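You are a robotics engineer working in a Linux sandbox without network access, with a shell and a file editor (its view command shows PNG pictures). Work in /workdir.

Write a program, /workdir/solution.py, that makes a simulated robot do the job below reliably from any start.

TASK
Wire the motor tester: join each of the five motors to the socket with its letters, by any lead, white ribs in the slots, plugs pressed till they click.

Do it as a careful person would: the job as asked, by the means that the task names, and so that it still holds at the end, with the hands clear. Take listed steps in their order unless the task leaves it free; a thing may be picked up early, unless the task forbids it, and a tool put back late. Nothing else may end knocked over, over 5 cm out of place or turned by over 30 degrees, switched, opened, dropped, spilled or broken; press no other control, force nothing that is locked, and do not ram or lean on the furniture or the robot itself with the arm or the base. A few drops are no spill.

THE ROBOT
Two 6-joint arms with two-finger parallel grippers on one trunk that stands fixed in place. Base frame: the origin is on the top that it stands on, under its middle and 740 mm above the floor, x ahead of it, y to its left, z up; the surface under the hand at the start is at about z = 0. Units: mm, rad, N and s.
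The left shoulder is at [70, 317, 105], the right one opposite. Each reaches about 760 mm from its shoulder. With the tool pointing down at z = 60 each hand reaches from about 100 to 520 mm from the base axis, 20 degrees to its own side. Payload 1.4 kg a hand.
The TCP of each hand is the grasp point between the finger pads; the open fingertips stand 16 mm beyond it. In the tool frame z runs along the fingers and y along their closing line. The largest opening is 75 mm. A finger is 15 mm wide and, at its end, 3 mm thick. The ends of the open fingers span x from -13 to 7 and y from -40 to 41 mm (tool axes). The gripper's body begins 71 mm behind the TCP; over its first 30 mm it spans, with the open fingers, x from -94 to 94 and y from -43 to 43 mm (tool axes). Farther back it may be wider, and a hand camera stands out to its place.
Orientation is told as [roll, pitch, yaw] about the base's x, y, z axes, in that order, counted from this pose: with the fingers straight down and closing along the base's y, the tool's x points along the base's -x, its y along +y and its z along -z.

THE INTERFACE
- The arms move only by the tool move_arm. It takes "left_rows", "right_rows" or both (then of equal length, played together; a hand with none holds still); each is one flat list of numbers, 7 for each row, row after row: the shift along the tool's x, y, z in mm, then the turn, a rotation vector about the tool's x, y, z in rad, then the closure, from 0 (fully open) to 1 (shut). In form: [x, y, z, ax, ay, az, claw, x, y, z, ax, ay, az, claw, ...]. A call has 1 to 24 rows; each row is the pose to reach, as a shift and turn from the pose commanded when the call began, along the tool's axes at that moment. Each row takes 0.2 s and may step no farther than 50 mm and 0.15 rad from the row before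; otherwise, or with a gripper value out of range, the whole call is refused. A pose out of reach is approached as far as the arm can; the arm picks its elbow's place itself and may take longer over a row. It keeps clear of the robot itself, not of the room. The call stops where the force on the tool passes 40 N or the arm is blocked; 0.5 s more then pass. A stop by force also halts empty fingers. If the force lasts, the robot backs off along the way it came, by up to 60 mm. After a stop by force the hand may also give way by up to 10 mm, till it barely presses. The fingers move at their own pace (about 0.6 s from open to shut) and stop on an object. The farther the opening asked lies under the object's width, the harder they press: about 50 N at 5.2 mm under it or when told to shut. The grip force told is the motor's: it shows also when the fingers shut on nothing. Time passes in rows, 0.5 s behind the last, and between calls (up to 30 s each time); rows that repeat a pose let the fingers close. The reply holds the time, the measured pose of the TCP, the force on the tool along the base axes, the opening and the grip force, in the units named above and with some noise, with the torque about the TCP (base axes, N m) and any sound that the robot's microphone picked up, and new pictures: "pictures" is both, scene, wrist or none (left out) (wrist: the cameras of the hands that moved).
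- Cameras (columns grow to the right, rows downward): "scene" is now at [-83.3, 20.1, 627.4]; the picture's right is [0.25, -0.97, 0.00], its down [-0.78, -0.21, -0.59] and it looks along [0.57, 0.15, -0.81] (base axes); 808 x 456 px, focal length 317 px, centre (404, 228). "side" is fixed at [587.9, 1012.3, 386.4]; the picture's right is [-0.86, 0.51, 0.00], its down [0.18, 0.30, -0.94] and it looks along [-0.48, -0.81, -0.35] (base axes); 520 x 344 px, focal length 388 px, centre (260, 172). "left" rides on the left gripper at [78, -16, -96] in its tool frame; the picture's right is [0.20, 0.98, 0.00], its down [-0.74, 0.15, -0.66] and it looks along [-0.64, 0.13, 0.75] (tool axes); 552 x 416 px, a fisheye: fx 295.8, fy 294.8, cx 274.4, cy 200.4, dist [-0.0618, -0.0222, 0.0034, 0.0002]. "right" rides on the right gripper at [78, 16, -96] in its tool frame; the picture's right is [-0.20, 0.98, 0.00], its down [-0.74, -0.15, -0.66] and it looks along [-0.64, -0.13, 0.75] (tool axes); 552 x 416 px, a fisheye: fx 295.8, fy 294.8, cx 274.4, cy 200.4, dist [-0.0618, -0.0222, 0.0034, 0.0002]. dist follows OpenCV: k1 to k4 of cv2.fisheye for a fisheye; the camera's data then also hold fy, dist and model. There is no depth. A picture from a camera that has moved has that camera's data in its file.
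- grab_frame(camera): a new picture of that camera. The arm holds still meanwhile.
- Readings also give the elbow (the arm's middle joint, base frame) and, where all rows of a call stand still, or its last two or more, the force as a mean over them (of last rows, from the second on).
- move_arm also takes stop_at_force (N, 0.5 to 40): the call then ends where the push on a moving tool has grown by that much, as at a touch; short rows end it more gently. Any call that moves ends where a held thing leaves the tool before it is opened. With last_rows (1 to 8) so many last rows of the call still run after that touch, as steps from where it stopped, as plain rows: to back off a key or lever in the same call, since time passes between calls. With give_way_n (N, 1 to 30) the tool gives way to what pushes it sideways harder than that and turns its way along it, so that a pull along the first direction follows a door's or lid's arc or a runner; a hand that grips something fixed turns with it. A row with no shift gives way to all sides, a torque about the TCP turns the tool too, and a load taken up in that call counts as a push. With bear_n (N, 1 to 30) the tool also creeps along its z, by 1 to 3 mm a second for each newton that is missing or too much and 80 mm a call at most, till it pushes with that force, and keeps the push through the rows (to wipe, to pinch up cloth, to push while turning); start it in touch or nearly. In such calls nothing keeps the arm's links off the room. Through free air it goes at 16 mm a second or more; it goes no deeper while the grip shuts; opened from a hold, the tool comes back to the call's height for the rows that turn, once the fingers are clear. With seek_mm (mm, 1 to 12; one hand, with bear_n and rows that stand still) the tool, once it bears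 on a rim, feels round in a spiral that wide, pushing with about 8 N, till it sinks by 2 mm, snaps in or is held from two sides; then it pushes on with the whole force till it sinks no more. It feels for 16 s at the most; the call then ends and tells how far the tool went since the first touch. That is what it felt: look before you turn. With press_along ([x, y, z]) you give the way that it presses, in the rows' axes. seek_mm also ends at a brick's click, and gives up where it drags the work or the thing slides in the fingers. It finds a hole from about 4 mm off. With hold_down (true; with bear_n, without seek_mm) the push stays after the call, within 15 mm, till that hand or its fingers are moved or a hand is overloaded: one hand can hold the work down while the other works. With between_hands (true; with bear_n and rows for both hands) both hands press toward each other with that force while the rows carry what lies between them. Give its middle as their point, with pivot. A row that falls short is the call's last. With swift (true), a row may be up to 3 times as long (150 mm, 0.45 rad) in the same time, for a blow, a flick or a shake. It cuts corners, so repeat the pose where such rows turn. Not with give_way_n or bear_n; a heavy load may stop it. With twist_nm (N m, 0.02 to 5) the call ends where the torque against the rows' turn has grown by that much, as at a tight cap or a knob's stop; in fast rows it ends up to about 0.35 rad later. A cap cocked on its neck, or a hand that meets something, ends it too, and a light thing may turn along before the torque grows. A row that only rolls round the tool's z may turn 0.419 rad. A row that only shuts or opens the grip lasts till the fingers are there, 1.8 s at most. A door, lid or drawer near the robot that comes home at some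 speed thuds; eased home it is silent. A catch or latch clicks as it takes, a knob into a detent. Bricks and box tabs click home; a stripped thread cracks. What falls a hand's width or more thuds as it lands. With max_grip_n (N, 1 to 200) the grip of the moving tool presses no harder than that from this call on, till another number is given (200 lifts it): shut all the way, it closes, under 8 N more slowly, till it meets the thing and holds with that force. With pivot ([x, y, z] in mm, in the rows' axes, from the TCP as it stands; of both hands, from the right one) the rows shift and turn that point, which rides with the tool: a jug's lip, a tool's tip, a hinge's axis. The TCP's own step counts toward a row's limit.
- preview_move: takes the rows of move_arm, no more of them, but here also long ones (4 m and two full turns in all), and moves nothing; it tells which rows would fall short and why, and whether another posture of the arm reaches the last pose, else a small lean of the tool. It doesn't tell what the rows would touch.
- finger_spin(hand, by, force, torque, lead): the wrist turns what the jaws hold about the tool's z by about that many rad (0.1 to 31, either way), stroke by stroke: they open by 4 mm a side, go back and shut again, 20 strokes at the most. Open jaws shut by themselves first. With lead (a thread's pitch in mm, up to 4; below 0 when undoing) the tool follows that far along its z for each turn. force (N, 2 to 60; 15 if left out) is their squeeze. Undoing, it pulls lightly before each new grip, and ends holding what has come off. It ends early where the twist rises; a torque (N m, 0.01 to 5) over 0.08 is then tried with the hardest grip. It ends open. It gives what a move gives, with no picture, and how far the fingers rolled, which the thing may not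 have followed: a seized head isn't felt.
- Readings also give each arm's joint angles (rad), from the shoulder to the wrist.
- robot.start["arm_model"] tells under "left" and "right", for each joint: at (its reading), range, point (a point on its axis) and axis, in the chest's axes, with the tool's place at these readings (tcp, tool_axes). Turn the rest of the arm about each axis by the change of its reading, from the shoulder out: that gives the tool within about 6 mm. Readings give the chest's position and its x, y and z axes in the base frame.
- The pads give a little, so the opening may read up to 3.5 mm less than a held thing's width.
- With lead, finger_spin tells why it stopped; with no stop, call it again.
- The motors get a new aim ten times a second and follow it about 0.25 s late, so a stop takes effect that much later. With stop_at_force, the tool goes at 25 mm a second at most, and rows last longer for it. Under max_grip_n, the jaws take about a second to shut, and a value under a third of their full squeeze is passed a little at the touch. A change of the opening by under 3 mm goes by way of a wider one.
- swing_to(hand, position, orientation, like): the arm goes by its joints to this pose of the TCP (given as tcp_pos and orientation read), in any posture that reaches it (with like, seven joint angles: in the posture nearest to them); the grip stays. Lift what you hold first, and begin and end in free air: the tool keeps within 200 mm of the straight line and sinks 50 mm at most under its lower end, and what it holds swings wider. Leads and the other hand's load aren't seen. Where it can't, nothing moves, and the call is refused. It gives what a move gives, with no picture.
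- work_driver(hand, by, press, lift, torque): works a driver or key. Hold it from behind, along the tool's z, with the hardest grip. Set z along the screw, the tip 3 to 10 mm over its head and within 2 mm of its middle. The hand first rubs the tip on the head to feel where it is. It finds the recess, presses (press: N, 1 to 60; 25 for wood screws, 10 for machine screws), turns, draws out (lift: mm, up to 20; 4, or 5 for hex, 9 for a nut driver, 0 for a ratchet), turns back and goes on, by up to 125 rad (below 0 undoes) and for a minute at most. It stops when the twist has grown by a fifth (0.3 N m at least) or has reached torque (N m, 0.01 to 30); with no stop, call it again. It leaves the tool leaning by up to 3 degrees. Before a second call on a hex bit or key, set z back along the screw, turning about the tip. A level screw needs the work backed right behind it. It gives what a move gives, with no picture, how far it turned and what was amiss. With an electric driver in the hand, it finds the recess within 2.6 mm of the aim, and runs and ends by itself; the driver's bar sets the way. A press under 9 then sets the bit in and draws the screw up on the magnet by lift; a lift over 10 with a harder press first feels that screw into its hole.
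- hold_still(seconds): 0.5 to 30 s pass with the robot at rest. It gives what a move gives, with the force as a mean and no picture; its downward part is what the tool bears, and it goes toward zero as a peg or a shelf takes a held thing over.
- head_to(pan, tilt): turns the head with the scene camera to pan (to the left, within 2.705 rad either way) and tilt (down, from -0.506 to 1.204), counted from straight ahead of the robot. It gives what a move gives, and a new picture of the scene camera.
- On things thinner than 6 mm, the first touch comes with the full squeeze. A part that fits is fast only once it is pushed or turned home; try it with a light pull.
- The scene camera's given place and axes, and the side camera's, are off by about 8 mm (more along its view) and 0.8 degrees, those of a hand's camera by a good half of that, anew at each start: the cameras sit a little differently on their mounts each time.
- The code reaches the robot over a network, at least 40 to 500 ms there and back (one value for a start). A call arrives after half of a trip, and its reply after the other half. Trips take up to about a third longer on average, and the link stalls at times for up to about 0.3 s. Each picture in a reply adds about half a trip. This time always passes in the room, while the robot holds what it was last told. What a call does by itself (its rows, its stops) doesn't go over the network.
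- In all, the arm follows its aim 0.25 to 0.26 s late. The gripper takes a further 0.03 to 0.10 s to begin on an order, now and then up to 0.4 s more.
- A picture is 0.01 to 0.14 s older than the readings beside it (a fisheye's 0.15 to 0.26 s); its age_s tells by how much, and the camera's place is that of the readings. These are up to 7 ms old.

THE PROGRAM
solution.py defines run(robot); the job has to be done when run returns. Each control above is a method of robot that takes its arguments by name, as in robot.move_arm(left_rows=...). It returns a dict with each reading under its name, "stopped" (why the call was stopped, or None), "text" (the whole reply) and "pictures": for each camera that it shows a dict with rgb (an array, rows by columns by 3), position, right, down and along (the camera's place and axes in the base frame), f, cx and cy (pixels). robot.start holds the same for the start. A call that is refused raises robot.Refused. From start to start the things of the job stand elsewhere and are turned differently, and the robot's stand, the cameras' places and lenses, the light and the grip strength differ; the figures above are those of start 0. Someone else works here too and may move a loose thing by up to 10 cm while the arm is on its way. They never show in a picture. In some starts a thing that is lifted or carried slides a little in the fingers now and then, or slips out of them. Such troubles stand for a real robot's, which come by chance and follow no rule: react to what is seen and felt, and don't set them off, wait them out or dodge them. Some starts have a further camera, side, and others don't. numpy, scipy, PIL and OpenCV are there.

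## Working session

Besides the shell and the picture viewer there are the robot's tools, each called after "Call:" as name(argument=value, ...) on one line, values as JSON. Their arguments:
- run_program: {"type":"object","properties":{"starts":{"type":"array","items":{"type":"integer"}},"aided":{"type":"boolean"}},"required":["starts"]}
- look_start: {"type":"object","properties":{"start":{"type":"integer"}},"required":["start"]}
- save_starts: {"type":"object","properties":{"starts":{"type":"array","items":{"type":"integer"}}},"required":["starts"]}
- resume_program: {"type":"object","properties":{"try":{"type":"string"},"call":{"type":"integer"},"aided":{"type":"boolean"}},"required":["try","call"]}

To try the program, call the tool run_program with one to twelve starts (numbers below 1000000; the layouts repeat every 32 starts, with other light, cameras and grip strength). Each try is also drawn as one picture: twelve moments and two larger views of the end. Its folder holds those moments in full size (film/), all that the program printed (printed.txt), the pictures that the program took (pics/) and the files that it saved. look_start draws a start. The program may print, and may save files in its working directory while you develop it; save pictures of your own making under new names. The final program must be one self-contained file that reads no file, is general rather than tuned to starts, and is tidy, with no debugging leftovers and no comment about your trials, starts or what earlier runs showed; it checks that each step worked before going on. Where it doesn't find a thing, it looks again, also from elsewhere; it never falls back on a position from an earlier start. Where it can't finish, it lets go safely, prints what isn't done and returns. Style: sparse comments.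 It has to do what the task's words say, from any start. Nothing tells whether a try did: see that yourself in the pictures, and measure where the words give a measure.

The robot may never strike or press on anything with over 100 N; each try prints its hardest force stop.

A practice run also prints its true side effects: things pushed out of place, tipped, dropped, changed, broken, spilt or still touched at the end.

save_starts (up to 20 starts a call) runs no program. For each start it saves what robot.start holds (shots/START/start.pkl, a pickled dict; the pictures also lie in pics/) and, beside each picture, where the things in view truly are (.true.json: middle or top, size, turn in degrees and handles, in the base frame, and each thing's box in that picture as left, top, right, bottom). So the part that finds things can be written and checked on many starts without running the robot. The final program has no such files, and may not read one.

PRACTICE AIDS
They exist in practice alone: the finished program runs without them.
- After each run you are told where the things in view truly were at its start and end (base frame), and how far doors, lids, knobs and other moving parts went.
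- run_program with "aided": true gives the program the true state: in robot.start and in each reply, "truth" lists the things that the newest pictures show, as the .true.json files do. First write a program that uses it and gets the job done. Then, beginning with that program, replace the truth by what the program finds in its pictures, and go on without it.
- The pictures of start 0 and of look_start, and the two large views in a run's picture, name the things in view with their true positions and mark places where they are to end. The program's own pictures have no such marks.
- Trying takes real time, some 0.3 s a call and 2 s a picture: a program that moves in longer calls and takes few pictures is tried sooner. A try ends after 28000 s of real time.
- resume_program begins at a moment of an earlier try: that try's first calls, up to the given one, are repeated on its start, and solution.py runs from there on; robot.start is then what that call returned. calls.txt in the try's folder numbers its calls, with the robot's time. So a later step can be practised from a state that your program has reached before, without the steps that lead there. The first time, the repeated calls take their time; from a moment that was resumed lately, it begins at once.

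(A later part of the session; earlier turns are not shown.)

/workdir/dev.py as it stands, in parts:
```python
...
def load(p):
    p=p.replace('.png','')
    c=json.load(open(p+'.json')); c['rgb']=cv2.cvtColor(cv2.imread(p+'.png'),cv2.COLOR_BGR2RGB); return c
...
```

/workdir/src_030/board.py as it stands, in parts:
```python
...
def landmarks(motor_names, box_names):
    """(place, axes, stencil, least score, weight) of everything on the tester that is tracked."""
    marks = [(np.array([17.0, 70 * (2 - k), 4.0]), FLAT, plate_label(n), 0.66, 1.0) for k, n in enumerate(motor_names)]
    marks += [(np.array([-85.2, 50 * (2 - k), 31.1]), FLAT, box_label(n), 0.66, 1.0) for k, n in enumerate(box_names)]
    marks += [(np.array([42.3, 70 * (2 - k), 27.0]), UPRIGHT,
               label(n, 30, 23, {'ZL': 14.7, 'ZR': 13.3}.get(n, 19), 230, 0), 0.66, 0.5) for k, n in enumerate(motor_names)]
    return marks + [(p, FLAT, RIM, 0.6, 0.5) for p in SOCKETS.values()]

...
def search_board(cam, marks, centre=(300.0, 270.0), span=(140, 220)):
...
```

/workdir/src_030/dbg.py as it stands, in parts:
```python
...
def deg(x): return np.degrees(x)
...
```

```bash
cd /workdir; sed -n 272,348p src/s6_job.py; cat runs/035_start7/log.txt | cut -c1-250; ls runs/035_start7 runs/035_start7/*
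```

```text
    def stand_up(self, colour, hold, swings, side):
        """Turn the lightly held plug against the end motor on this side until it has one of these swings."""
        arm, inward, goal = self.arm, WALLS[side][1], middle_swing(swings)
        for attempt in range(3):
            pivot = None if fits(hold.swing, swings) or hold.swing < goal else self.plan.pivot(hold, goal, side)
            if pivot is None:
                break
            arc, leans, expected = pivot
            push = 1 + 0.7 * min(arm.reply['left_finger_force'], 14)
            dbg('  pivot', 0, arc[0][:3, 3], inward, 'goal', round(deg(goal)), deg(np.array(swings))[[0, -1]], 'expect', expected.middle, round(deg(expected.swing)))
            arm.travel(shifted(arc[0], 3 * UP - 10 * inward), 0 if attempt else CLEAR_HEIGHT)
            arm.go(arc, step=[5, 6, 8, 8], forces=np.outer([0.6, 1, 1, 1], push * inward), rest=1)
            dbg('  first', push, (arm.tool - arc[-1])[:3, 3], truth(self, colour), true_hold(self, colour))
            if (arc[-1] - arm.tool)[:3, 3] @ inward > 3:
                push *= 1.5
                arm.go(arc[-1:], step=8, forces=[push * inward], rest=1)
                dbg('  push', push, (arm.tool - arc[-1])[:3, 3], truth(self, colour))
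            arm.go(leans, step=12, turn=0.1, forces=[0.8 * push * inward] * len(leans), rest=1)
            dbg('  wall', 0, (arm.tool - leans[-1])[:3, 3], deg(rotvec(leans[-1][:3, :3].T @ arm.tool[:3, :3])), truth(self, colour))
            low = shifted(leans[-1], (LEDGE - apply(leans[-1], expected.tip)[2]) * UP)
            arm.go([low], step=5, forces=[0.4 * push * inward - 0.8 * push * UP], rest=1)
            for _ in range(4):
                dbg('  tamp', (arm.tool - low)[:3, 3], true_hold(self, colour))
                if (arm.tool - low)[2, 3] < 2:
                    break
                arm.sink(min((arm.tool - low)[2, 3], 8), rest=1)
            away = shifted(leans[-1], -8 * inward)
            back = arm.eased(shifted(away, [-20, 0, 10] - (80 if self.seated else 0) * inward))
            arm.go([away, back], step=[10, 30], look=True)  # backward, so that the camera slips out from under any lead
            hold = self.see_hold(colour, expected.nearby((0, -4, 3), (0, 0.2, -0.15)) + expected.nearby((0,), (0.45,)))
        return hold

    def lay_down(self):
        """Put the held plug down. A wholly loose lead is first let hang, so that it comes to lie another way."""
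        arm, colour, hold = self.arm, self.carried, self.hold
        avoid = [p for c, places in self.sightings.items() if c != colour for p in places[:2]] + self.laid[-3:]
        G = self.plan.resting_place(hold, self.anchor(colour), avoid)
        if G is None:
            raise Failed('no place to lay the plug')
        dbg('  lay', G[:3, 3], G[:3, 0])
        if self.sockets_of(colour):
            arm.travel(shifted(G, 12 * UP), CLEAR_HEIGHT)
        else:
            aside = 70 * heading(rad(20 + 140 * len(self.laid) % 210)) * [1, np.sign(G[1, 3]), 0]
            arm.travel(arm.eased(shifted(G, aside + 130 * UP)), 300)
            arm.go([shifted(G, 12 * UP)], step=25)
        arm.go([G], step=6, free=False)
        self.laid.append(apply(G, hold.middle))
        self.sightings[colour].insert(0, self.laid[-1])
        self.let_go()

    def let_go(self):
        arm, self.hold = self.arm, None
        arm.grip(max(arm.width + 2, 28), max_grip_n=FIRM_GRIP)
        G = arm.tool
        arm.go([shifted(G, 25 * way_out(G)), arm.eased(shifted(G, 70 * way_out(G)))], step=[12, 25], look=True)
        return self.view()

    def trail(self, colour, hover):
        """Lift the held plug till its lead hangs free, and on the way to `hover` set the other plug down beside the tester."""
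        arm, side = self.arm, [1, np.sign(hover[1, 3]), 1]
        x, y, turn = np.multiply(THROWS[self.throws[colour] % len(THROWS)], side)
        turned = [pose(rot(rad(turn) * share * UP) @ hover[:3, :3], (x, y, 145)) for share in (1, 0.8, 0.6, 0.4, 0)]
        down = next((G for G in turned if arm.reaches(arm.eased(G), 0.02)), turned[-1])
        while self.plan.clearance(apply(down, hand(16))) < 30 and down[0, 3] < -40:
            down = shifted(down, [10, 0, 0])
        self.throws[colour] += 1
        self.sightings[colour] = [LANDING * side]
        dbg('  throw', down[:3, 3], arm.eased(down)[:3, 3])
        arm.go([arm.eased(shifted(M, (z - M[2, 3]) * UP)) for M, z in ((arm.tool, 200), (down, 310))], step=45, turn=0.14, rest=3)
        late = [pose(down[:3, :3], (down[:3, 3] + hover[:3, 3]) / 2)] if turn else []
        arm.go([arm.eased(M) for M in [down, *late, shifted(hover, 20 * UP)]] + [hover], step=[25] + [20] * len(late) + [20, 10], look=True)

    def press(self, poses, forces):
        """Push the held plug through these poses; whether it clicked."""
        arm, clicks = self.arm, self.arm.clicks
        arm.go(poses, step=4, forces=np.outer(forces, -UP), rest=1)
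    go q [  -3. -136. 1852. 1433. 1572.   64.] way [0. 0. 0. 0. 0. 0.] lag [-5.  -1.7  2.6 -8.  -1.6 -1.1] err [-1.3 -0.7  0.6] 
    go q [ 660.  154. 1560. 1421. 1562.  379.] way [0. 0. 0. 0. 0. 0.] lag [ 5.3  4.1 -4.3  7.1  9.1  7. ] err [ 0.5 -0.2 -0. ] 
    go q [1035.  572.  998. 1470. 1567.  238.] way [  0.  -7.  32. -25.   0.  -0.] lag [ 2.5  7.8  0.3 -3.5  1.6 -3.1] err [-0.2  1.6  4. ] 
    go q [-822.   28. 1736. 1386. 1581. -142.] way [ -0.  -1.  21. -20.  -0.  -0.] lag [ -5.5  -9.   12.5 -14.5 -10.5  -4.8] err [-0.3  0.1  0.8] 
    go q [ 282.   21. 1799. 1324. 1565.  354.] way [  0.  -2.  62. -60.   0.   0.] lag [-1.6 -8.5  4.6 -2.8  6.1 -3.8] err [ 0.5 -1.8 -3.3] 
fingers 1.0 [  83.2  -18.7 -100.8] [253. 214. 139.]
  cal 0 None None
  cal 1 None None
  cal 4 None None
  cal 2 None None
  cal 3 None None
    go q [ 303. -125. 1679. 1498. 1563.  373.] way [0. 0. 0. 0. 0. 0.] lag [ 5.9 -1.9 -6.7  2.8 -0.1  5.4] err [ 0.4  1.4 -1.9] 
  cal 5 None None
    go q [-155.  281. 1232. 1488. 1570.  263.] way [0. 0. 0. 0. 0. 0.] lag [ 0.1  5.5 -9.2  8.9 -4.2  0.8] err [ 0.3  0.8 -0.9] 
  cal 6 None None
    go q [ 465.  424. 1025. 1463. 1561.  194.] way [0. 0. 0. 0. 0. 0.] lag [ 2.2  9.  -6.4  1.1  3.7 -5.4] err [-1.1  0.6  1.2] 
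  cal 7 None None
    go q [-1122.  -371.  2017.  1495.  1576.   515.] way [0. 0. 0. 0. 0. 0.] lag [ 1.1 -2.1  9.5 -4.2 -5.   4.7] err [-0.5  1.5  2.1] 
  cal 8 None None
    go q [1254.  294. 1389. 1460. 1566. -244.] way [0. 0. 0. 0. 0. 0.] lag [ -0.4  14.7 -19.    5.7   4.8  -3.3] err [-1.8  2.7 -0.3] 
  cal 9 None None
    go q [-839.  180. 1534. 1437. 1581.  797.] way [0. 0. 0. 0. 0. 0.] lag [ -2.2 -11.4  10.1  -6.1  -9.8   2.4] err [ 0.2  1.7 -1.1] 
  cal 10 None None
    go q [ 999.  628.  873. 1484. 1576. -493.] way [0. 0. 0. 0. 0. 0.] lag [  2.1   3.5   8.  -11.1   2.9  -7.6] err [-0.7  1.5  2.6] 
  cal 11 None None
    go q [-993.   33. 1694. 1423. 1574. -583.] way [0. 0. 0. 0. 0. 0.] lag [  0.  -10.4  10.   -5.7  -3.3   8.9] err [0.3 1.9 0.1] 
  cal 12 None None
    go q [1137.  591.  929. 1477. 1559.  504.] way [0. 0. 0. 0. 0. 0.] lag [ 0.3 10.7 -0.6 -6.8  3.3  5.6] err [-1.   2.1  3.5] 
  cal 13 None None
runs/035_start7/calls.txt
runs/035_start7/film.png
runs/035_start7/log.txt
runs/035_start7/printed.txt
runs/035_start7/solution.py

runs/035_start7:
calls.txt
film
film.png
log.txt
pics
printed.txt
solution.py

runs/035_start7/film:
00_0s.png
01_6s.png
02_14s.png
03_19s.png
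04_25s.png
05_35s.png
06_35s.png
07_43s.png
08_50s.png
09_57s.png
10_63s.png
11_63s.png

runs/035_start7/pics:
000_left.json
000_left.png
000_right.json
000_right.png
000_scene.json
000_scene.png
000_side.json
000_side.png
002_left.json
002_left.png
003_left.json
003_left.png
005_left.json
005_left.png
006_left.json
006_left.png
008_left.json
008_left.png
009_left.json
009_left.png
011_left.json
011_left.png
012_left.json
012_left.png
014_left.json
014_left.png
017_left.json
017_left.png
020_left.json
020_left.png
023_left.json
023_left.png
024_left.json
024_left.png
026_left.json
026_left.png
```

```bash
cd /workdir; cat src/s2_board.py; cat src/dbg.py
```

```text
# ---------------------------------------------------------------- the tester
GLYPHS = {
    'X': (0.92, [[(0, 0), (.23, 0), (.92, 1), (.69, 1)], [(0, 1), (.23, 1), (.92, 0), (.69, 0)]]),
    'Y': (0.92, [[(0, 1), (.23, 1), (.46, .58), (.69, 1), (.92, 1), (.56, .42), (.56, 0), (.36, 0), (.36, .42)]]),
    'E': (0.80, [[(0, 0), (.8, 0), (.8, .165), (.2, .165), (.2, .425), (.74, .425), (.74, .585), (.2, .585),
                  (.2, .835), (.78, .835), (.78, 1), (0, 1)]]),
    'Z': (0.82, [[(0, 0), (.82, 0), (.82, .165), (.24, .165), (.78, .85), (.78, 1), (.04, 1), (.04, .835),
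                  (.54, .835), (0, .15)]]),
    'L': (0.76, [[(0, 0), (.76, 0), (.76, .165), (.2, .165), (.2, 1), (0, 1)]]),
    'R': (0.92, [[(0, 0), (.2, 0), (.2, .38), (.45, .38), (.68, 0), (.92, 0), (.65, .42), (.8, .52), (.86, .7),
                  (.8, .88), (.68, .97), (.5, 1), (0, 1), (0, .84), (.52, .84), (.62, .79), (.65, .69), (.62, .59),
                  (.52, .54), (.2, .54), (.2, .84), (0, .84)]])}
NAMES = ('X', 'Y', 'ZL', 'ZR', 'E')
SOCKETS = {('motor', k): np.array([55.0, 70.0 * (2 - k), 62.9]) for k in range(5)}
SOCKETS.update({('box', k): np.array([-55.0, 50.0 * (2 - k), 41.8]) for k in range(5)})
FLAT = np.array([[0, -1.0, 0], [-1.0, 0, 0]])
UPRIGHT = np.array([[0, -1.0, 0], [0, 0, -1.0]])
LABELS = {'motor': (18.2, 70, 6.2, FLAT, (30, 22), 17.5, 180, 1.5), 'box': (-84.85, 50, 30.2, FLAT, (30.4, 20.2), 16.1, 60, 2.5),
          'face': (42.7, 70, 30.1, UPRIGHT, (30, 23), 19.0, 230, 0)}
PX = 2
SOLIDS = np.array([[(-115, -180, -9), (122, 180, 6)], [(-101, -132.5, 0), (-34, 132.5, 30)]]
                  + [[(42, y - 22, 0), (85, y + 22, 52)] for y in range(-140, 141, 70)]
                  + [[(85, y - 6, 24), (106, y + 6, 36)] for y in range(-140, 141, 70)]
                  + [[p - (6.8, 9.3, 11), p + (6.8, 9.3, 0)] for p in SOCKETS.values()], float)


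def support(P, margin=0.0):
    """Height of the bench, plate, box or motor under each point."""
    over = ((P[:, None, :2] > SOLIDS[:7, 0, :2] + margin) & (P[:, None, :2] < SOLIDS[:7, 1, :2] - margin)).all(-1)
    return (over * SOLIDS[:7, 1, 2]).max(1)


def stencil(width, height, shapes):
    """Grey picture, PX pixels to the mm, of (polygon in mm, grey) shapes."""
    W, H = round(width * PX), round(height * PX)
    im = np.zeros((H * 8, W * 8), np.uint8)
    for polygon, grey in shapes:
        cv2.fillPoly(im, [np.int32(np.round(np.array(polygon) * [8 * PX, -8 * PX] + [W * 4 - 0.5, H * 4 - 0.5]))], grey)
    return cv2.GaussianBlur(cv2.resize(im, (W, H), interpolation=cv2.INTER_AREA).astype(np.float32), (0, 0), 0.8)

def oblong(w, h, y=0.0): return [(-w / 2, y - h / 2), (w / 2, y - h / 2), (w / 2, y + h / 2), (-w / 2, y + h / 2)]

def label(text, w, h, size, ground, margin):
    shapes = [(oblong(99, 99), ground), (oblong(w, h), 230)]
    x = -(sum(GLYPHS[c][0] + 0.13 for c in text) - 0.13) / 2
    for c in text:
        shapes += [((np.array(p) + [x, -0.5]) * size, 40) for p in GLYPHS[c][1]]
        x += GLYPHS[c][0] + 0.13
    return stencil(w + 2 * margin, h + 2 * margin, shapes)

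def label_mark(row, k, name):
    """(place, axes, stencil, least score, weight) of a label; without a name, a blend of all that it may bear."""
    x, pitch, z, plane, (w, h), size, ground, margin = LABELS[row]
    pictures = [label(n, w, h, {'ZL': 14.7, 'ZR': 13.3}.get(n, size), ground, margin) for n in ([name] if name else NAMES)]
    return np.array([x, pitch * (2 - k), z]), plane, np.mean(pictures, 0), 0.66 if name else 0.55, 1.0 if plane is FLAT else 0.5


def landmarks(names):
    """Everything on the tester that is tracked; `names` holds the letters that are known, by socket."""
    marks = [label_mark(row, k, names.get((row, k))) for row in ('motor', 'box') for k in range(5)]
    marks += [label_mark('face', k, names['motor', k]) for k in range(5) if names]
    rim = stencil(21, 16, [(oblong(99, 99), 70), (oblong(18.6, 13.6), 220), (oblong(14, 9.4), 130), (oblong(4, 3, -5.4), 140)])
    return marks + [(p, FLAT, rim, 0.6, 0.5) for p in SOCKETS.values()]


def unwarp(cam, image, X, centre, axes, W, H, px=PX):
    a, b = (np.arange(W) - (W - 1) / 2) / px, (np.arange(H) - (H - 1) / 2) / px
    U = project(cam, apply(X, centre + a[None, :, None] * axes[0] + b[:, None, None] * axes[1])).astype(np.float32)
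    return cv2.remap(image, U[..., 0], U[..., 1], cv2.INTER_LINEAR)

def search_board(cam, marks, centre=(300.0, 270.0), span=(140, 220)):
    grey = cv2.cvtColor(cam['rgb'], cv2.COLOR_RGB2GRAY).astype(np.float32)
    best = (0.0, None)
    stencils = [cv2.GaussianBlur(cv2.resize(m[2], None, fx=0.25, fy=0.25, interpolation=cv2.INTER_AREA), (0, 0), 0.6) for m in marks[:10]]
    for yaw in np.radians(np.arange(-20, 21, 2.0)):
        B = pose(rot([0, 0, yaw]), [*centre, 0])
        votes = 0
        for m, t in zip(marks, stencils):
            seen = unwarp(cam, grey, inv(camera_pose(cam)) @ B, m[0], FLAT, span[1] + t.shape[1], span[0] + t.shape[0], 0.5)
            score = np.nan_to_num(cv2.matchTemplate(seen + 0.01, t, cv2.TM_CCOEFF_NORMED))
            votes = votes + np.maximum(cv2.dilate(score, np.ones((3, 3))) - 0.45, 0)
        _, top, _, (x, y) = cv2.minMaxLoc(cv2.GaussianBlur(votes, (0, 0), 0.8))
        if top > best[0]:
            best = top, B @ pose(p=np.array([x - span[1] / 2, y - span[0] / 2]) * 2 @ FLAT)
    return best

def match_mark(cam, grey, X, mark, reach):
    """Score and pixel of the best match within `reach` mm of where the pose X puts the mark."""
    centre, axes, t = mark[:3]
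    P = apply(X, centre)
    u, slant = project(cam, P), -(X[:3, :3] @ np.cross(axes[1], axes[0])) @ P / norm(P)
    margin = 8 - 2 * reach if reach > 4 else 8
    if slant < 0.15 or P[2] < 20 or min(*u, *(grey.shape[::-1] - u)) < margin:
        return 0.0, None
    k = int(reach * PX)
    seen = unwarp(cam, grey, X, centre, axes, t.shape[1] + 2 * k, t.shape[0] + 2 * k)
    size = norm(project(cam, apply(X, centre + axes)) - u, axis=1)
    blur = np.clip(0.7 * PX / size - 0.5, 0.01, 5)
    r = cv2.matchTemplate(seen + 0.01, cv2.GaussianBlur(t, (0, 0), blur[0], sigmaY=blur[1]), cv2.TM_CCOEFF_NORMED)
    _, score, _, (x, y) = cv2.minMaxLoc(np.nan_to_num(r))
    if not (0 < x < 2 * k and 0 < y < 2 * k):
        return 0.0, None
    dx = (r[y, x - 1] - r[y, x + 1]) / (2 * (r[y, x - 1] + r[y, x + 1] - 2 * score) - 1e-9)
    dy = (r[y - 1, x] - r[y + 1, x]) / (2 * (r[y - 1, x] + r[y + 1, x] - 2 * score) - 1e-9)
    return score, project(cam, apply(X, centre + np.array([x + dx - k, y + dy - k]) / PX @ axes))

def track_board(cam, X, marks, reach, doubt):
    """The tester's pose in the camera's frame, starting from X, which may be off by `doubt` (mm, rad).

    Gives the pose, its information matrix and the number of marks that agree; None if it isn't seen.
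    """
    grey = cv2.cvtColor(cam['rgb'], cv2.COLOR_RGB2GRAY).astype(np.float32)
    x, spread = np.zeros(6), np.repeat(doubt, 3)
    for r in ([reach] if reach > 5 else []) + [4, 2]:
        Y = twist(x) @ X
        found = [(m, match_mark(cam, grey, Y, m, r)) for m in (marks[:10] if r > 9 else marks)]
        found = [(m[0], u, m[4] * min(1, (s - m[3]) / 0.15 + 0.3)) for m, (s, u) in found if s > m[3]]
        if len(found) < 2:
            return None
        P, U, W = (np.array(v) for v in zip(*found))
        if r > 5:
            D = U - project(cam, apply(Y, P))
            near = norm(D[:, None] - D, axis=-1) < 4 + 0.35 * r
            P, U, W = (v[near[np.argmax(near @ W)]] for v in (P, U, W))

        def residual(x):
            return np.r_[((project(cam, apply(twist(x) @ X, P)) - U) * W[:, None]).ravel() / 0.2, x / spread]
        for scale in (30, 6, 2):
            x, res, J = gauss_newton(residual, x, 2 * len(P), scale, 2)
    agree = (norm(res[:-6].reshape(-1, 2), axis=1) * 0.2 / W < 1.0).sum()
    return (twist(x) @ X, J[:-6].T @ J[:-6], agree) if agree >= (4 if reach > 9 else 2) else None



def read_names(views):
    """The letters at each socket, from (picture, the tester's pose in it) pairs; None unless they are plain to see."""
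    names = {}
    greys = [(cam, cv2.cvtColor(cam['rgb'], cv2.COLOR_RGB2GRAY).astype(np.float32), X) for cam, X in views]
    for row in ('motor', 'box'):
        marks = [label_mark(row, k, name) for k in range(5) for name in NAMES]
        scores = np.array([[match_mark(*view, m, 3)[0] for m in marks] for view in greys]).reshape(-1, 5, 5)
        order = linear_sum_assignment((scores ** 3).sum(0), maximize=True)[1]
        if not len(scores) or np.sort(scores.max(0)[range(5), order])[1] < 0.78:
            return None
        names.update({(row, k): NAMES[j] for k, j in enumerate(order)})
    return names

import pickle as _pickle, time as _time
np.set_printoptions(suppress=True,precision=1,linewidth=250)
_log=[]; _snaps=[]; _n=[0]; CAP=1e9
class TimeUp(BaseException): pass
def dbg(*a):
    open('log.txt','a').write(' '.join(str(x) for x in a)+'\n')
def deg(x): return np.degrees(x)
def ncall(): return _n[0]
_read=Arm.read
def _read2(self,reply):
    _read(self,reply); _n[0]+=reply is not self.robot.start
    if reply.get('heard'): dbg('  HEARD',reply['heard'],'call',_n[0])
    if reply['clock']>CAP and self.width>40: raise TimeUp()
Arm.read=_read2
def truths(job,col):
    B=inv(pose(None,np.r_[np.round((job.arm.calibration.board[:2,3]-[297,270])/50)*50+[297,270],0]))
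    return [(apply(B,t['centre']),t['yaw'],t['tilt']) for t in job.arm.reply.get('truth',[]) if t['name']==col+' lead plug']
def truth(job,col):
    return ' '.join(f"<{c.round()} y{y:.0f} t{t}>" for c,y,t in truths(job,col))
def true_hold(job,col):
    T=[apply(inv(job.arm.tool),t[0]) for t in truths(job,col)]
    return 'T'+str(min(T,key=norm).round()) if T else ''
def draw(v,P,r=45,s=3,text='',parts=None):
    m=v.pixels(P[:3,3]).round().astype(int); im=cv2.copyMakeBorder(np.ascontiguousarray(v.cam['rgb'][...,::-1]),r,r,r,r,0); m=np.clip(m,0,np.array(v.cam['rgb'].shape[1::-1])-1)
    t=cv2.resize(im[m[1]:m[1]+2*r,m[0]:m[0]+2*r],None,fx=s,fy=s,interpolation=cv2.INTER_CUBIC); X=v.X@P; t=(255*(t/255.)**.75).astype(np.uint8)
    for V in parts or PLUG+[RELIEF]+[RIB]*int(-X[:3,0]@X[:3,3]>0):
        h=hull(v.cam,apply(X,V)); cv2.polylines(t,[np.int32(((h[1]-m+r+.5)*s-.5)*16)],True,(0,255,255),1,cv2.LINE_AA,4)
    cv2.putText(t,text,(3,14),0,.45,(255,255,255),1); return t
def snap(v,P,text,job,col):
    n=len(_snaps); _snaps.append(n); cv2.imwrite(f'snap{n:03d}.jpg',draw(v,P,s=2,text=f'{n} {text}')); dbg('      snap',n)
    d=dict(n=n,text=text,cam={k:x for k,x in v.cam.items() if k!='rgb'},call=_n[0],C=v.C,bench=v.bench,hidden=v.hidden,P=P,colour=col,truth=truths(job,col),
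           tool=job.arm.tool,seen=getattr(job,'seen_tool',None),width=job.arm.width,seated=dict(job.seated),mount=job.arm.calibration.mount,clock=job.arm.reply['clock'])
    _pickle.dump(d,open('views.pkl','ab'))
def finish(job):
    print('seated',len(job.seated),'t',job.arm.reply['clock']); dbg('END seated',len(job.seated),'t',job.arm.reply['clock'])
    job.robot.grab_frame(camera='scene')
    try: job.robot.grab_frame(camera='side')
    except Exception: pass
```

```bash
cd /workdir; python3 -c "
import cv2,numpy as np
d='runs/035_start7/pics/'
ims=[cv2.imread(d+n) for n in ['000_scene.png','002_left.png','003_left.png','008_left.png']]
ims[0]=cv2.resize(ims[0],None,fx=416/456,fy=416/456)
r1=np.hstack(ims[:2]); r2=np.hstack(ims[2:]); r2=cv2.copyMakeBorder(r2,0,0,0,r1.shape[1]-r2.shape[1],0)
cv2.imwrite('v/a.png',np.vstack([r1,r2]))"; cat runs/035_start7/printed.txt; cat dev.py | head -60
```

```text
Nothing is wired: the tester's letters can't be read
import glob,json,pickle,sys,time
for f in sorted(glob.glob('/workdir/src/s[0-9]*.py'))+['/workdir/src/dbg.py']: exec(compile(open(f).read(),f,'exec'))
def load(p):
    p=p.replace('.png','')
    c=json.load(open(p+'.json')); c['rgb']=cv2.cvtColor(cv2.imread(p+'.png'),cv2.COLOR_BGR2RGB); return c
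def mosaic(ims,n,out='/workdir/v/a.png'):
    h=max(i.shape[0] for i in ims); w=max(i.shape[1] for i in ims); M=np.zeros(((len(ims)+n-1)//n*h,n*w,3),np.uint8)
    for k,i in enumerate(ims):
        if i.ndim==2: i=cv2.cvtColor(i,cv2.COLOR_GRAY2BGR)
        M[k//n*h:k//n*h+i.shape[0],k%n*w:k%n*w+i.shape[1]]=i
    cv2.imwrite(out,M)
def draw(v,P,r=45,s=4,text='',parts=None):
    m=v.pixels(P[:3,3]).round().astype(int); im=cv2.copyMakeBorder(v.cam['rgb'][...,::-1],r,r,r,r,0); m=np.clip(m,0,np.array(v.cam['rgb'].shape[1::-1])-1)
    t=cv2.resize(im[m[1]:m[1]+2*r,m[0]:m[0]+2*r],None,fx=s,fy=s,interpolation=cv2.INTER_CUBIC); X=v.X@P
    for V in parts or PLUG+[RELIEF]+[RIB]*int(-X[:3,0]@X[:3,3]>0):
        h=hull(v.cam,apply(X,V)); cv2.polylines(t,[np.int32(((h[1]-m+r+.5)*s-.5)*16)],True,(0,255,255),1,cv2.LINE_AA,4)
    cv2.putText(t,text,(3,14),0,.5,(255,255,255),1); return t
def dbg(*a): print(*a)
class Fake:
    class Refused(Exception): pass
    def __init__(s,k): s.start=pickle.load(open(f'/workdir/shots/{k}/start.pkl','rb'))
    def swing_to(s,**a): return s.start
def fake(k):
    B=pickle.load(open('/workdir/boards.pkl','rb'))[k]; B=B[-1] if isinstance(B,tuple) else B
    arm=Arm(Fake(k),B); return arm,Planner(arm,{}),B
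def true_plugs(k,B):
    out={}
    for f in glob.glob(f'/workdir/shots/{k}/pics/*.true.json'):
        for t in json.load(open(f))['things']:
            if t['name'].endswith('lead plug'):
                y=rad(t['yaw']); out[(t['name'].split()[0],tuple(t['centre']))]=inv(B)@pose(axes(UP,[np.sin(y),-np.cos(y),0]),np.array(t['centre'])+[0,0,.3])
    return out
def mkview(d,C=None):
    cam=dict(d['cam'],rgb=cv2.imdecode(d['png'],1)); return View(cam,d['C'] if C is None else C,d['bench'],d['hidden'])
def perr(P,T):
    c,yaw,tilt=min(T,key=lambda t:norm(t[0]-P[:3,3])); w=-P[:3,1]; y=rad(yaw)
    return P[:3,3]-c, deg(np.arccos(-P[2,2]))-tilt, deg(np.arcsin(np.clip(w@[-np.sin(y),np.cos(y),0],-1,1))), w@[np.cos(y),np.sin(y),0]
def records(run,start):
    out=[]; f=open(f'/workdir/runs/{run}_start{start}/views.pkl','rb')
    while True:
        try: out.append(pickle.load(f))
        except EOFError: break
    pics=sorted(glob.glob(f'/workdir/runs/{run}_start{start}/pics/*_left.json')); pos=np.array([json.load(open(p))['position'] for p in pics])
    B=pickle.load(open('/workdir/boards.pkl','rb'))[start%32]; B=B[-1] if isinstance(B,tuple) else B
    O=np.r_[np.round((B[:2,3]-[297,270])/50)*50+[297,270],0]
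    for d in out:
        k=np.argmin(norm(pos-d['cam']['position'],axis=1)); d['pic']=pics[k][:-5]+'.png'
        tj=pics[k][:-5]+'.true.json'
        d['O']=O
    return out
def rview(d,C=None):
    cam=dict(d['cam'],rgb=cv2.cvtColor(cv2.imread(d['pic']),cv2.COLOR_BGR2RGB)); return View(cam,d['C'] if C is None else C,d['bench'],d['hidden'])
```

View /workdir/v/a.png

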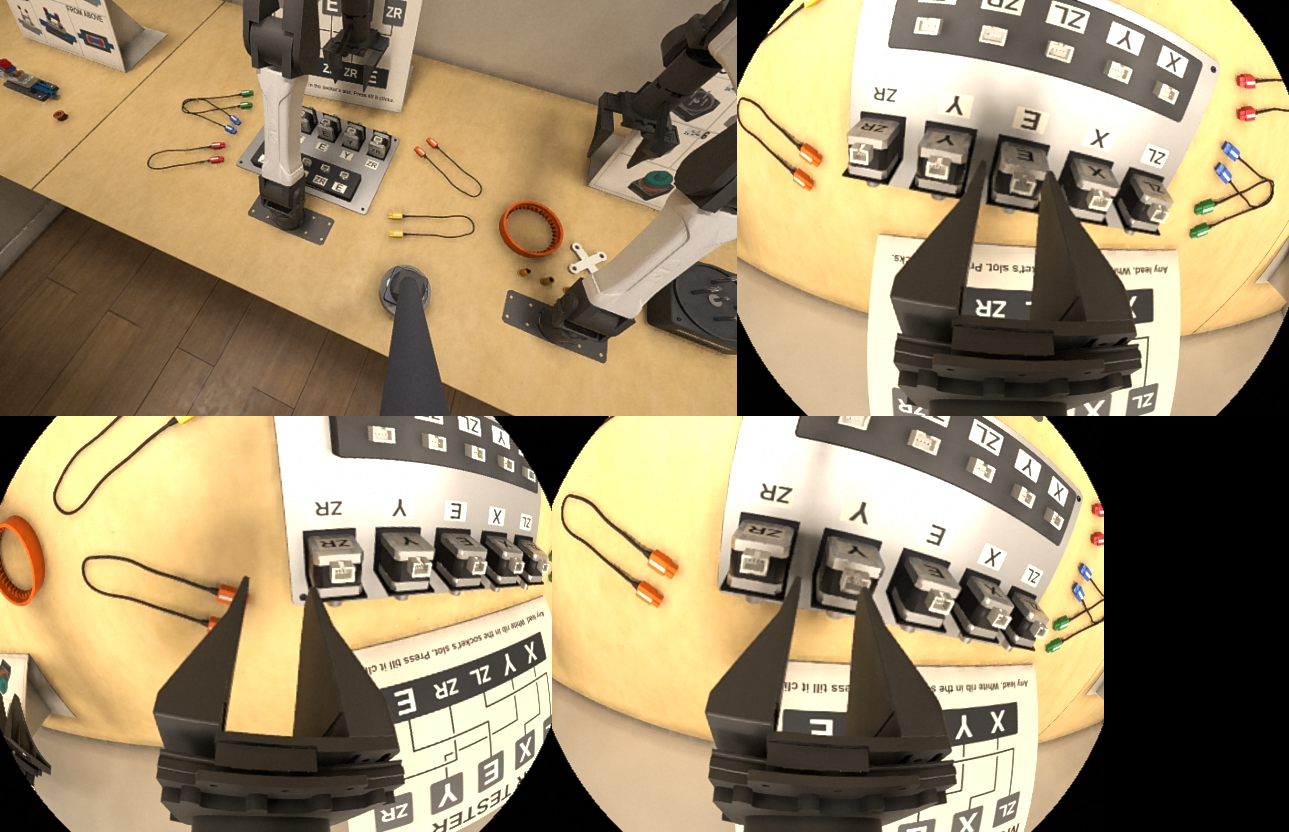

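```bash
cd /workdir; ls shots | tr '\n' ' '; cat > t60.py <<'E'
from dev import *
import os
Bs=pickle.load(open('boards.pkl','rb'))
marks=landmarks({})
for k in sorted(int(x) for x in os.listdir('shots')):
    st=pickle.load(open(f'shots/{k}/start.pkl','rb'))
    B=Bs[k%32]; B=B[-1] if isinstance(B,tuple) else B
    s,X=search_board(st['pictures']['scene'],marks)
    print(k,round(s,2),X[:2,3],round(deg(np.arctan2(X[1,0],X[0,0]))),B[:2,3],np.round(st['left_tcp_pos']),np.round(st['head pan, tilt'],2),list(st['pictures']))
E
python3 t60.py; cat runs/035_start7/calls.txt | head -5 | cut -c1-200
```

```text
0 1 10 11 12 13 14 15 16 17 18 19 2 20 21 22 23 24 25 26 27 28 29 3 30 31 4 5 6 7 8 9 0 2.07 [304. 272.] 0 [306.  271.9] [161. 542. 125.] [0.3 0.9] ['scene', 'right', 'left', 'side']
1 1.29 [302. 256.] 0 [304.2 258.1] [397. 295. 108.] [0.3 1. ] ['scene', 'right', 'left', 'side']
2 1.94 [296. 160.] 0 [296.1 160.1] [190. 628.  80.] [0.2 1.1] ['scene', 'right', 'left', 'side']
3 1.22 [248. 286.] 0 [247.7 287.1] [396. 295. 121.] [0.3 1.1] ['scene', 'right', 'left', 'side']
4 1.79 [244. 260.] 0 [244.1 261. ] [ 86. 639. 126.] [0.6 1.1] ['scene', 'right', 'left', 'side']
5 0.98 [252. 334.] 0 [250.9 335.2] [396. 296. 121.] [0.6 1.1] ['scene', 'right', 'left', 'side']
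6 2.37 [298. 328.] 0 [299. 330.] [ 86. 640. 130.] [0.7 1.1] ['scene', 'right', 'left', 'side']
7 0.84 [301.4 222. ] 4 [249.3 311.1] [398. 295. 114.] [0.4 1.1] ['scene', 'right', 'left', 'side']
8 2.1 [300. 272.] 0 [300. 272.] [190. 628. 119.] [0.4 1.1] ['scene', 'right', 'left', 'side']
9 1.94 [294. 276.] 0 [293.9 277.9] [190. 628. 114.] [0.7 1. ] ['scene', 'right', 'left', 'side']
10 2.43 [316. 216.] 0 [316.9 218.3] [161. 540. 128.] [0.4 1.1] ['scene', 'right', 'left', 'side']
11 2.2 [290. 290.] 0 [291.6 291.9] [190. 629. 119.] [0.5 1.1] ['scene', 'right', 'left', 'side']
12 2.25 [294. 264.] 0 [294.1 265.9] [162. 541. 129.] [0.4 0.9] ['scene', 'right', 'left', 'side']
13 1.81 [300. 272.] 0 [301.9 274. ] [190. 628. 117.] [0.4 1.1] ['scene', 'right', 'left', 'side']
14 2.44 [250. 224.] 0 [250.8 225.1] [190. 628. 113.] [0.3 1.1] ['scene', 'right', 'left', 'side']
15 2.05 [242. 220.] 0 [243.1 221. ] [190. 628. 119.] [0.5 1. ] ['scene', 'right', 'left', 'side']
16 2.02 [316. 260.] 0 [318.2 260.3] [190. 629. 116.] [0.4 1.1] ['scene', 'right', 'left', 'side']
17 1.82 [292. 262.] 0 [291.8 260.1] [190. 628. 119.] [0.7 1.1] ['scene', 'right', 'left', 'side']
18 1.55 [290.5 255.7] 2 [292.3 253.9] [189. 628. 118.] [0.4 1.1] ['scene', 'right', 'left', 'side']
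19 1.6 [298. 258.] 0 [299.8 258. ] [159. 536. 134.] [0.4 1.1] ['scene', 'right', 'left', 'side']
20 2.01 [310. 272.] 0 [310.  272.2] [190. 628. 118.] [0.8 1.1] ['scene', 'right', 'left', 'side']
21 1.4 [296. 280.] 0 [298.1 278. ] [395. 295. 122.] [0.7 1.1] ['scene', 'right', 'left', 'side']
22 2.19 [296. 278.] 0 [297.8 280. ] [190. 629. 119.] [0.4 1.1] ['scene', 'right', 'left', 'side']
23 1.76 [302. 274.] 0 [303.9 274.1] [189. 628. 117.] [0.7 1. ] ['scene', 'right', 'left', 'side']
24 2.27 [300. 266.] 0 [302. 268.] [190. 629. 113.] [0.7 1.1] ['scene', 'right', 'left', 'side']
25 1.21 [295.7 262.1] -2 [295.9 264.1] [190. 628. 121.] [0.3 1. ] ['scene', 'right', 'left', 'side']
26 2.14 [298. 234.] 0 [300.6 234. ] [161. 541. 127.] [0.5 0.9] ['scene', 'right', 'left', 'side']
27 2.06 [310. 284.] 0 [312.2 283.8] [190. 628. 116.] [0.4 1.1] ['scene', 'right', 'left', 'side']
28 1.85 [298. 222.] 0 [298.8 224. ] [190. 628. 119.] [0.4 1.1] ['scene', 'right', 'left', 'side']
29 2.07 [296. 266.] 0 [296.1 265.9] [191. 627. 119.] [0.3 1.2] ['scene', 'right', 'left', 'side']
30 1.19 [294. 318.] 0 [293.1 319.9] [396. 295. 121.] [0.6 1. ] ['scene', 'right', 'left', 'side']
31 2.11 [294. 276.] 0 [295.9 277.9] [189. 629. 119.] [0.5 1.1] ['scene', 'right', 'left', 'side']
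1 1.3 s swing_to
2 3.6 s move_arm
3 6.4 s move_arm
4 8.8 s move_arm
5 13.8 s move_arm
```

```bash
cd /workdir; cat src/s4_arm.py
```

```text
# ---------------------------------------------------------------- the arm
JOINTS = [0, 1, 3, 4, 5, 6]
FRICTION = np.array([5.0, 9.0, 10.0, 7.0, 7.0, 7.0]) / 1000
STIFFNESS = np.array([80.0, 80, 80, 10, 10, 10]) * 1000
MASSES = [(1, 0.8), (1, 0.4), (2, 0.5), (2, 0.4), (3, 0.4), (5, 0.9)]
AHEAD = np.array([0, 0.45, 1.26, 1.45, np.pi / 2, 0])
LEAST_BEND, MOST_RECLINE = 0.6, 0.9


class Chain:
    """The left arm's kinematics as its motors read them, in the base frame."""

    def __init__(self, start):
        model, chest = start['arm_model']['left'], np.array(start['chest position'], float)
        self.zero, self.range, self.points, self.axes = (np.array(model[k], float)[JOINTS] for k in ('at', 'range', 'point', 'axis'))
        self.points += chest
        self.axes /= norm(self.axes, axis=1, keepdims=True)
        self.tool = pose(axes(np.array(model['tool_axes'][0]), model['tool_axes'][2]), chest + model['tcp'])

    def links(self, q):
        M, A, P = np.eye(4), [], []
        for axis, point, angle in zip(self.axes, self.points, q - self.zero):
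            A.append(M[:3, :3] @ axis)
            P.append(M[:3, :3] @ point + M[:3, 3])
            R = rot(axis * angle)
            M = M @ pose(R, point - R @ point)
        return M @ self.tool, np.array(A), np.array(P)

    def forward(self, q):
        return self.links(q)[0]

    def inverse(self, G, q):
        """Joint angles near q that give G, whatever the joints' ranges; None if there are none."""
        for _ in range(40):
            M, A, P = self.links(q)
            miss = np.r_[(G[:3, 3] - M[:3, 3]) / 200, rotvec(G[:3, :3] @ M[:3, :3].T)]
            if np.abs(miss).max() < 1e-4:
                return q
            J = np.vstack([np.cross(A, M[:3, 3] - P).T / 200, A.T])
            step = np.linalg.solve(J.T @ J + 1e-4 * np.eye(6), J.T @ miss)
            q = q + step * min(1, 0.5 / np.abs(step).max())
        return None

    def seed(self, G):
        """Joint angles to start the search for G from."""
        out = np.arctan2(*(G[:3, 3] - self.points[0])[1::-1])
        return np.array([-out, 0.2, 1.9, 1.2, np.pi / 2, (np.arctan2(G[1, 0], G[0, 0]) - out) % (2 * np.pi) - np.pi])

    def room(self, q):
        """How much nearer (mm) the hand may come to its own arm and that arm's foot."""
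        M, _, (base, shoulder, elbow, *_) = self.links(q)
        lens, bracket, palm = apply(M, [[78, -16, -96], [55, -16, -120], [-30, 0, -50]])
        foot = base * [1, 1, 0]
        return min(norm(lens - shoulder) - 70, from_segment(bracket, shoulder, elbow) - 84,
                   from_segment(palm, foot, foot + 105 * UP) - 129, from_segment(palm, foot + [0, -60, 40], foot + [0, 60, 40]) - 118)

    def slack(self, q):
        """Distance of the joints from their nearest stop, from a nearly straight elbow and from leaning far back."""
        return min((q - self.range[:, 0]).min(), (self.range[:, 1] - q).min(), q[..., 2].min() - LEAST_BEND,
                   q[..., 1].min() + MOST_RECLINE)

    def load(self, q):
        """Rough torque of the arm's own weight at each joint."""
        M, A, P = self.links(q)
        centres = [(P[1] + P[2]) / 2, P[2], (P[2] + P[3]) / 2, P[3], P[4], apply(M, [0, 0, -110])]
        levers = np.array(centres)[:, None] - P
        weights = np.array([[m * (k <= last) for k in range(6)] for last, m in MASSES]) * 9.81e-3
        return (weights * (levers[..., 0] * A[:, 1] - levers[..., 1] * A[:, 0])).sum(0)


class Calibration:
    """Where the tool and its camera truly are, fitted to the hand camera's views of the tester.

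    Unknowns: the base's pose, the joints' offsets, their sag under load and the camera's mount.
    """
    MEAN = np.r_[0, 0, 0, 0, -0.018, 0, np.zeros(6), 0.001, 0.003, 0.007, 0.015, np.zeros(6)]
    SPREAD = np.r_[20, 12, 5, 0.008, 0.008, 0.03, 0.01, 0.015, 0.025, 0.07, 0.035, 0.035,
                   0.0005, 0.002, 0.005, 0.006, 0.8, 0.8, 0.8, 0.007, 0.007, 0.007]
    SCATTER = np.diag(np.repeat([0.5, 0.0025], 3) ** 2)

    def __init__(self, chain, board, mount):
        self.chain, self.board, self.first_mount, self.views = chain, board, mount, []
        self.adopt(np.zeros(len(self.MEAN)))

    def unpack(self, x):
        mount = self.first_mount @ pose(rot(x[19:22]))
        return inv(self.board) @ twist(x[:6]), x[6:12], np.r_[0, x[12:16], 0], shifted(mount, x[16:19])

    def adopt(self, x):
        self.x = x
        self.base, self.offsets, self.sag, self.mount = self.unpack(x)
        self.zeroing = (self.chain.forward(AHEAD) - inv(self.base) @ self.tool(AHEAD))[:3, 3] * [1, 1, 0]

    def tool(self, q):
        return self.base @ self.chain.forward(q + self.offsets + self.sag * self.chain.load(q))

    def joints(self, G):
        G = inv(self.base) @ G
        true = self.chain.inverse(G, self.chain.seed(G))
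        return None if true is None else true - self.offsets - self.sag * self.chain.load(true - self.offsets)

    def postures(self, G):
        """The angles for G as they are read and as the joints truly take them; None if there are none.

        They differ, for the readings are shifted so as to agree with the tool's place straight ahead of the arm.
        """
        q = self.joints(G)
        true = None if q is None else self.chain.inverse(shifted(inv(self.base) @ G, self.zeroing), q + self.offsets)
        return None if true is None else np.array([q, true])

    def add(self, q, X, information):
        values, vectors = np.linalg.eigh(information @ np.linalg.inv(np.eye(6) + self.SCATTER @ information))
        self.views.append((q, self.chain.load(q), inv(X), (vectors * np.sqrt(np.maximum(values, 0))).T))
        self.views = self.views[:8] + self.views[8:][-24:]

        def residual(x):
            base, offsets, sag, mount = self.unpack(x)
            misses = [root @ untwist(inv(base @ self.chain.forward(q + offsets + sag * load) @ mount) @ seen)
                      for q, load, seen, root in self.views]
            return np.r_[np.ravel(misses), (x - self.MEAN) / self.SPREAD]
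        few = len(self.views) < 5
        self.adopt(gauss_newton(residual, self.x, 6 * len(self.views), 30 if few else 3, 4 if few else 1)[0])


class Blocked(Exception):
    """The arm was stopped or could not get where it was sent."""


class Arm:
    def __init__(self, robot, board):
        self.robot, self.chain, self.clicks, self.pops = robot, Chain(robot.start), 0, 0
        self.read(robot.start)
        self.command, self.claw = self.q, 1 - min(self.width, 75) / 75
        self.lag = np.array([-FRICTION, FRICTION])
        mount = inv(self.chain.forward(self.q)) @ camera_pose(robot.start['pictures']['left'])
        self.calibration = Calibration(self.chain, board, mount)
        self.synchronise()

    def read(self, reply):
        R = Rotation.from_euler('xyz', reply['left_orientation']).as_matrix() @ np.diag([-1.0, 1, -1])
        q = np.array(reply['left_joint angles'])[JOINTS]
        exact = self.chain.inverse(pose(R, reply['left_tcp_pos']), q)
        self.q = q if exact is None else exact
        self.width, self.reply = reply['left_grip_width'], reply
        self.picture = reply['pictures'].get('left')
        self.clicks += str(reply.get('heard')).count('snap')
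        self.pops += str(reply.get('heard')).count('pop')

    def synchronise(self):
        """Make the commanded pose, from which rows count, the one that was last read."""
        self.command, out = self.q, unit((self.chain.forward(self.q)[:3, 3] - self.chain.points[0]) * [1, 1, 0])
        for shift in (0 * UP, 5 * (UP + out), 20 * (UP + out), 50 * UP):
            G = shifted(self.chain.forward(self.q), shift)
            q = self.chain.inverse(G, self.q)
            try:
                self.read(self.robot.swing_to(hand='left', position=G[:3, 3].tolist(), orientation=self.reply['left_orientation'],
                                              like=self.reply['left_joint angles']))
                self.command = self.q if q is None else q
                return
            except self.robot.Refused:
                dbg('swing refused')
                continue

    @property
    def tool(self):
        return self.calibration.tool(self.q)

    @property
    def foot(self):
        return apply(self.calibration.base, self.chain.points[0]) * [1, 1, 0]

    def slack(self, G):
        """How far (rad) the arm is from its limits with the tool at G; below 0 if it can't get there."""
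        Q = self.calibration.postures(G)
        return -1 if Q is None or self.chain.room(Q[0]) < 0 else self.chain.slack(Q)

    def reaches(self, G, slack=0.03):
        return self.slack(G) > slack

    def eased(self, G):
        """A pose near G that the arm can take."""
        for _ in range(40):
            Q, out = self.calibration.postures(G), unit((G[:3, 3] - self.foot) * [1, 1, 0])
            if (apply(G, [0, 0, -200]) - self.foot) @ out < 300 and (Q is None or Q[:, 1].min() < -0.6):
                G = shifted(G, 10 * out)
                continue
            if Q is None or Q[:, 2].min() < LEAST_BEND + 0.04:
                G = pose(rot(np.cross(out, UP) * 0.08) @ G[:3, :3], G[:3, 3] - 6 * out)
                continue
            over, room = Q[:, 3].max() - self.chain.range[3, 1], self.chain.room(Q[0])
            if over > -0.035:
                G = pose(rot(np.cross(out, UP) * (0.6 * over + 0.03)) @ G[:3, :3], G[:3, 3])
            elif room < 4:
                G = shifted(G, out * (8 - room))
            else:
                break
        return G

    def follow(self, path, width=None, look=False, rest=0, **options):
        """Run through these joint angles."""
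        if width is not None:
            self.claw = 1 - min(width, 75) / 75
        path = list(path) + [path[-1]] * (rest + 2 * look)
        while path:
            part, path = path[:24], path[24:]
            back = inv(self.chain.forward(self.command))
            rows = [float(v) for q in part for v in (*untwist(back @ self.chain.forward(q)), self.claw)]
            self.read(self.robot.move_arm(left_rows=rows, pictures='wrist' if look and not path else 'none', **options))
            self.command = part[-1]
            if self.reply['stopped'] or 'out of reach' in self.reply['text']:
                stopped, picture = self.reply['stopped'], self.picture
                short = norm((self.chain.forward(self.q) - self.chain.forward(self.command))[:3, 3])
                dbg('  short', short, stopped, self.tool[:3, 3])
                self.synchronise()
                self.picture = picture
                if stopped or short > 18:
                    raise Blocked(stopped or 'out of reach')

    def between(self, a, b, step=35.0, turn=0.13):
        """Joint angles from a to b, close enough to each other to be rows."""
        n = 1
        while True:
            path = [a + (b - a) * k / n for k in range(n + 1)]
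            poses = [self.chain.forward(q) for q in path]
            moves = np.array([untwist(inv(u) @ v) for u, v in zip(poses, poses[1:])])
            over = max(norm(moves[:, :3], axis=1).max() / step, norm(moves[:, 3:], axis=1).max() / turn)
            if over <= 1:
                return path[1:]
            n = max(n + 1, int(n * over))

    def aim(self, q, start, force):
        """The command that brings the soft joints from `start` to rest at q, with the fingertips exerting this force."""
        M, A, P = self.chain.links(q + self.calibration.offsets)
        torque = np.cross(A, apply(M, [0, 0, 30]) - P) @ (force @ self.calibration.base[:3, :3])
        rising = np.clip((q - start) / 0.003 + 0.5, 0, 1)
        return self.within(q + (1 - rising) * self.lag[0] + rising * self.lag[1] + torque / STIFFNESS)

    def within(self, q):
        return np.clip(q, self.chain.range[:, 0] + 0.004, self.chain.range[:, 1] - 0.004)

    def go(self, poses, step=35.0, turn=0.13, forces=None, free=True, **options):
        """Move through these poses of the tool; step and turn, per row, may be given for each of them.

        A move that ends in free air tells how far each joint trails its command.
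        """
        path, last, n, ways = [self.command], self.q, len(poses), np.zeros(6)
        for G, force, s, t in zip(poses, np.zeros((n, 3)) if forces is None else forces, *np.broadcast_arrays(step, turn, range(n))[:2]):
            q = self.calibration.joints(G)
            if q is None or norm(q - self.within(q)) > 0.1:
                raise Blocked('out of reach')
            path += self.between(path[-1], self.aim(q, last, force), s, t)
            last, ways = q, q - last
        self.follow(path[1:], **options)
        dbg('    go', 'q', (self.q * 1000).round(), 'way', (ways * 1000).round(), 'lag', ((self.command - self.q) * 1000).round(1), 'err', (self.tool - poses[-1])[:3, 3], 'F' * (forces is not None))
        if free and forces is None:
            for k, sign in enumerate((-1, 1)):
                lag = sign * np.clip(sign * (self.command - self.q), 0.3 * FRICTION, 4 * FRICTION)
                self.lag[k] = np.where(sign * ways > 0.002, lag, self.lag[k])

    def settle(self, G, tolerance, free=True):
        for _ in range(2):
            if norm(apply(self.tool, [0, 0, 12]) - apply(G, [0, 0, 12])) > tolerance:
                self.go([G], step=5, free=free)

    def creep(self, G, lag=None):
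        """Come down to G with each joint turning the same way every time, and look; gives how far the joints trail."""
        q, above = (self.calibration.joints(M) for M in (G, shifted(G, 7 * UP)))
        if q is None or above is None:
            raise Blocked('out of reach')
        way = np.where(q > above - 0.002, 1, -1)
        end = q + (np.where(way > 0, self.lag[1], self.lag[0]) if lag is None else lag)
        back = end - way * (np.maximum(np.abs(q - above), 0.01) + 2.2 * FRICTION)
        self.follow(self.between(self.command, self.within(back), 12) + self.between(self.within(back), self.within(end), 5), look=True)
        dbg('    creep', 'lag', ((self.command - self.q) * 1000).round(1), 'err', (self.tool - G)[:3, 3])
        return self.command - self.q if lag is None else (self.command - self.q + lag) / 2

    def sink(self, depth, **options):
        """Lower the command by this much."""
        q, below = (self.calibration.joints(shifted(self.tool, -d * UP)) for d in (0, depth))
        self.follow(self.between(self.command, self.within(self.command + below - q), 4), **options)

    def route(self, G, height):
        """Poses that lead up from here, across at this height, and to above G."""
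        ends = [self.eased(shifted(M, UP * max(0, height - M[2, 3]))) for M in (self.tool, G)]
        a, b = (self.calibration.joints(M) for M in ends)
        if a is None or b is None:
            raise Blocked('out of reach')
        n = int(np.abs(b - a).max() / 0.45) + 1
        across = [self.calibration.tool(a + (b - a) * k / n) for k in range(1, n)]
        return [ends[0]] + [self.eased(shifted(M, UP * max(0, height - M[2, 3]))) for M in across] + [ends[1]]

    def travel(self, G, height, **options):
        poses = self.route(G, height)
        self.go(poses + [G], step=[45] * len(poses) + [25], turn=0.14, **options)

    def grip(self, width, **options):
        self.follow([self.command], width=width, rest=1, **options)
```

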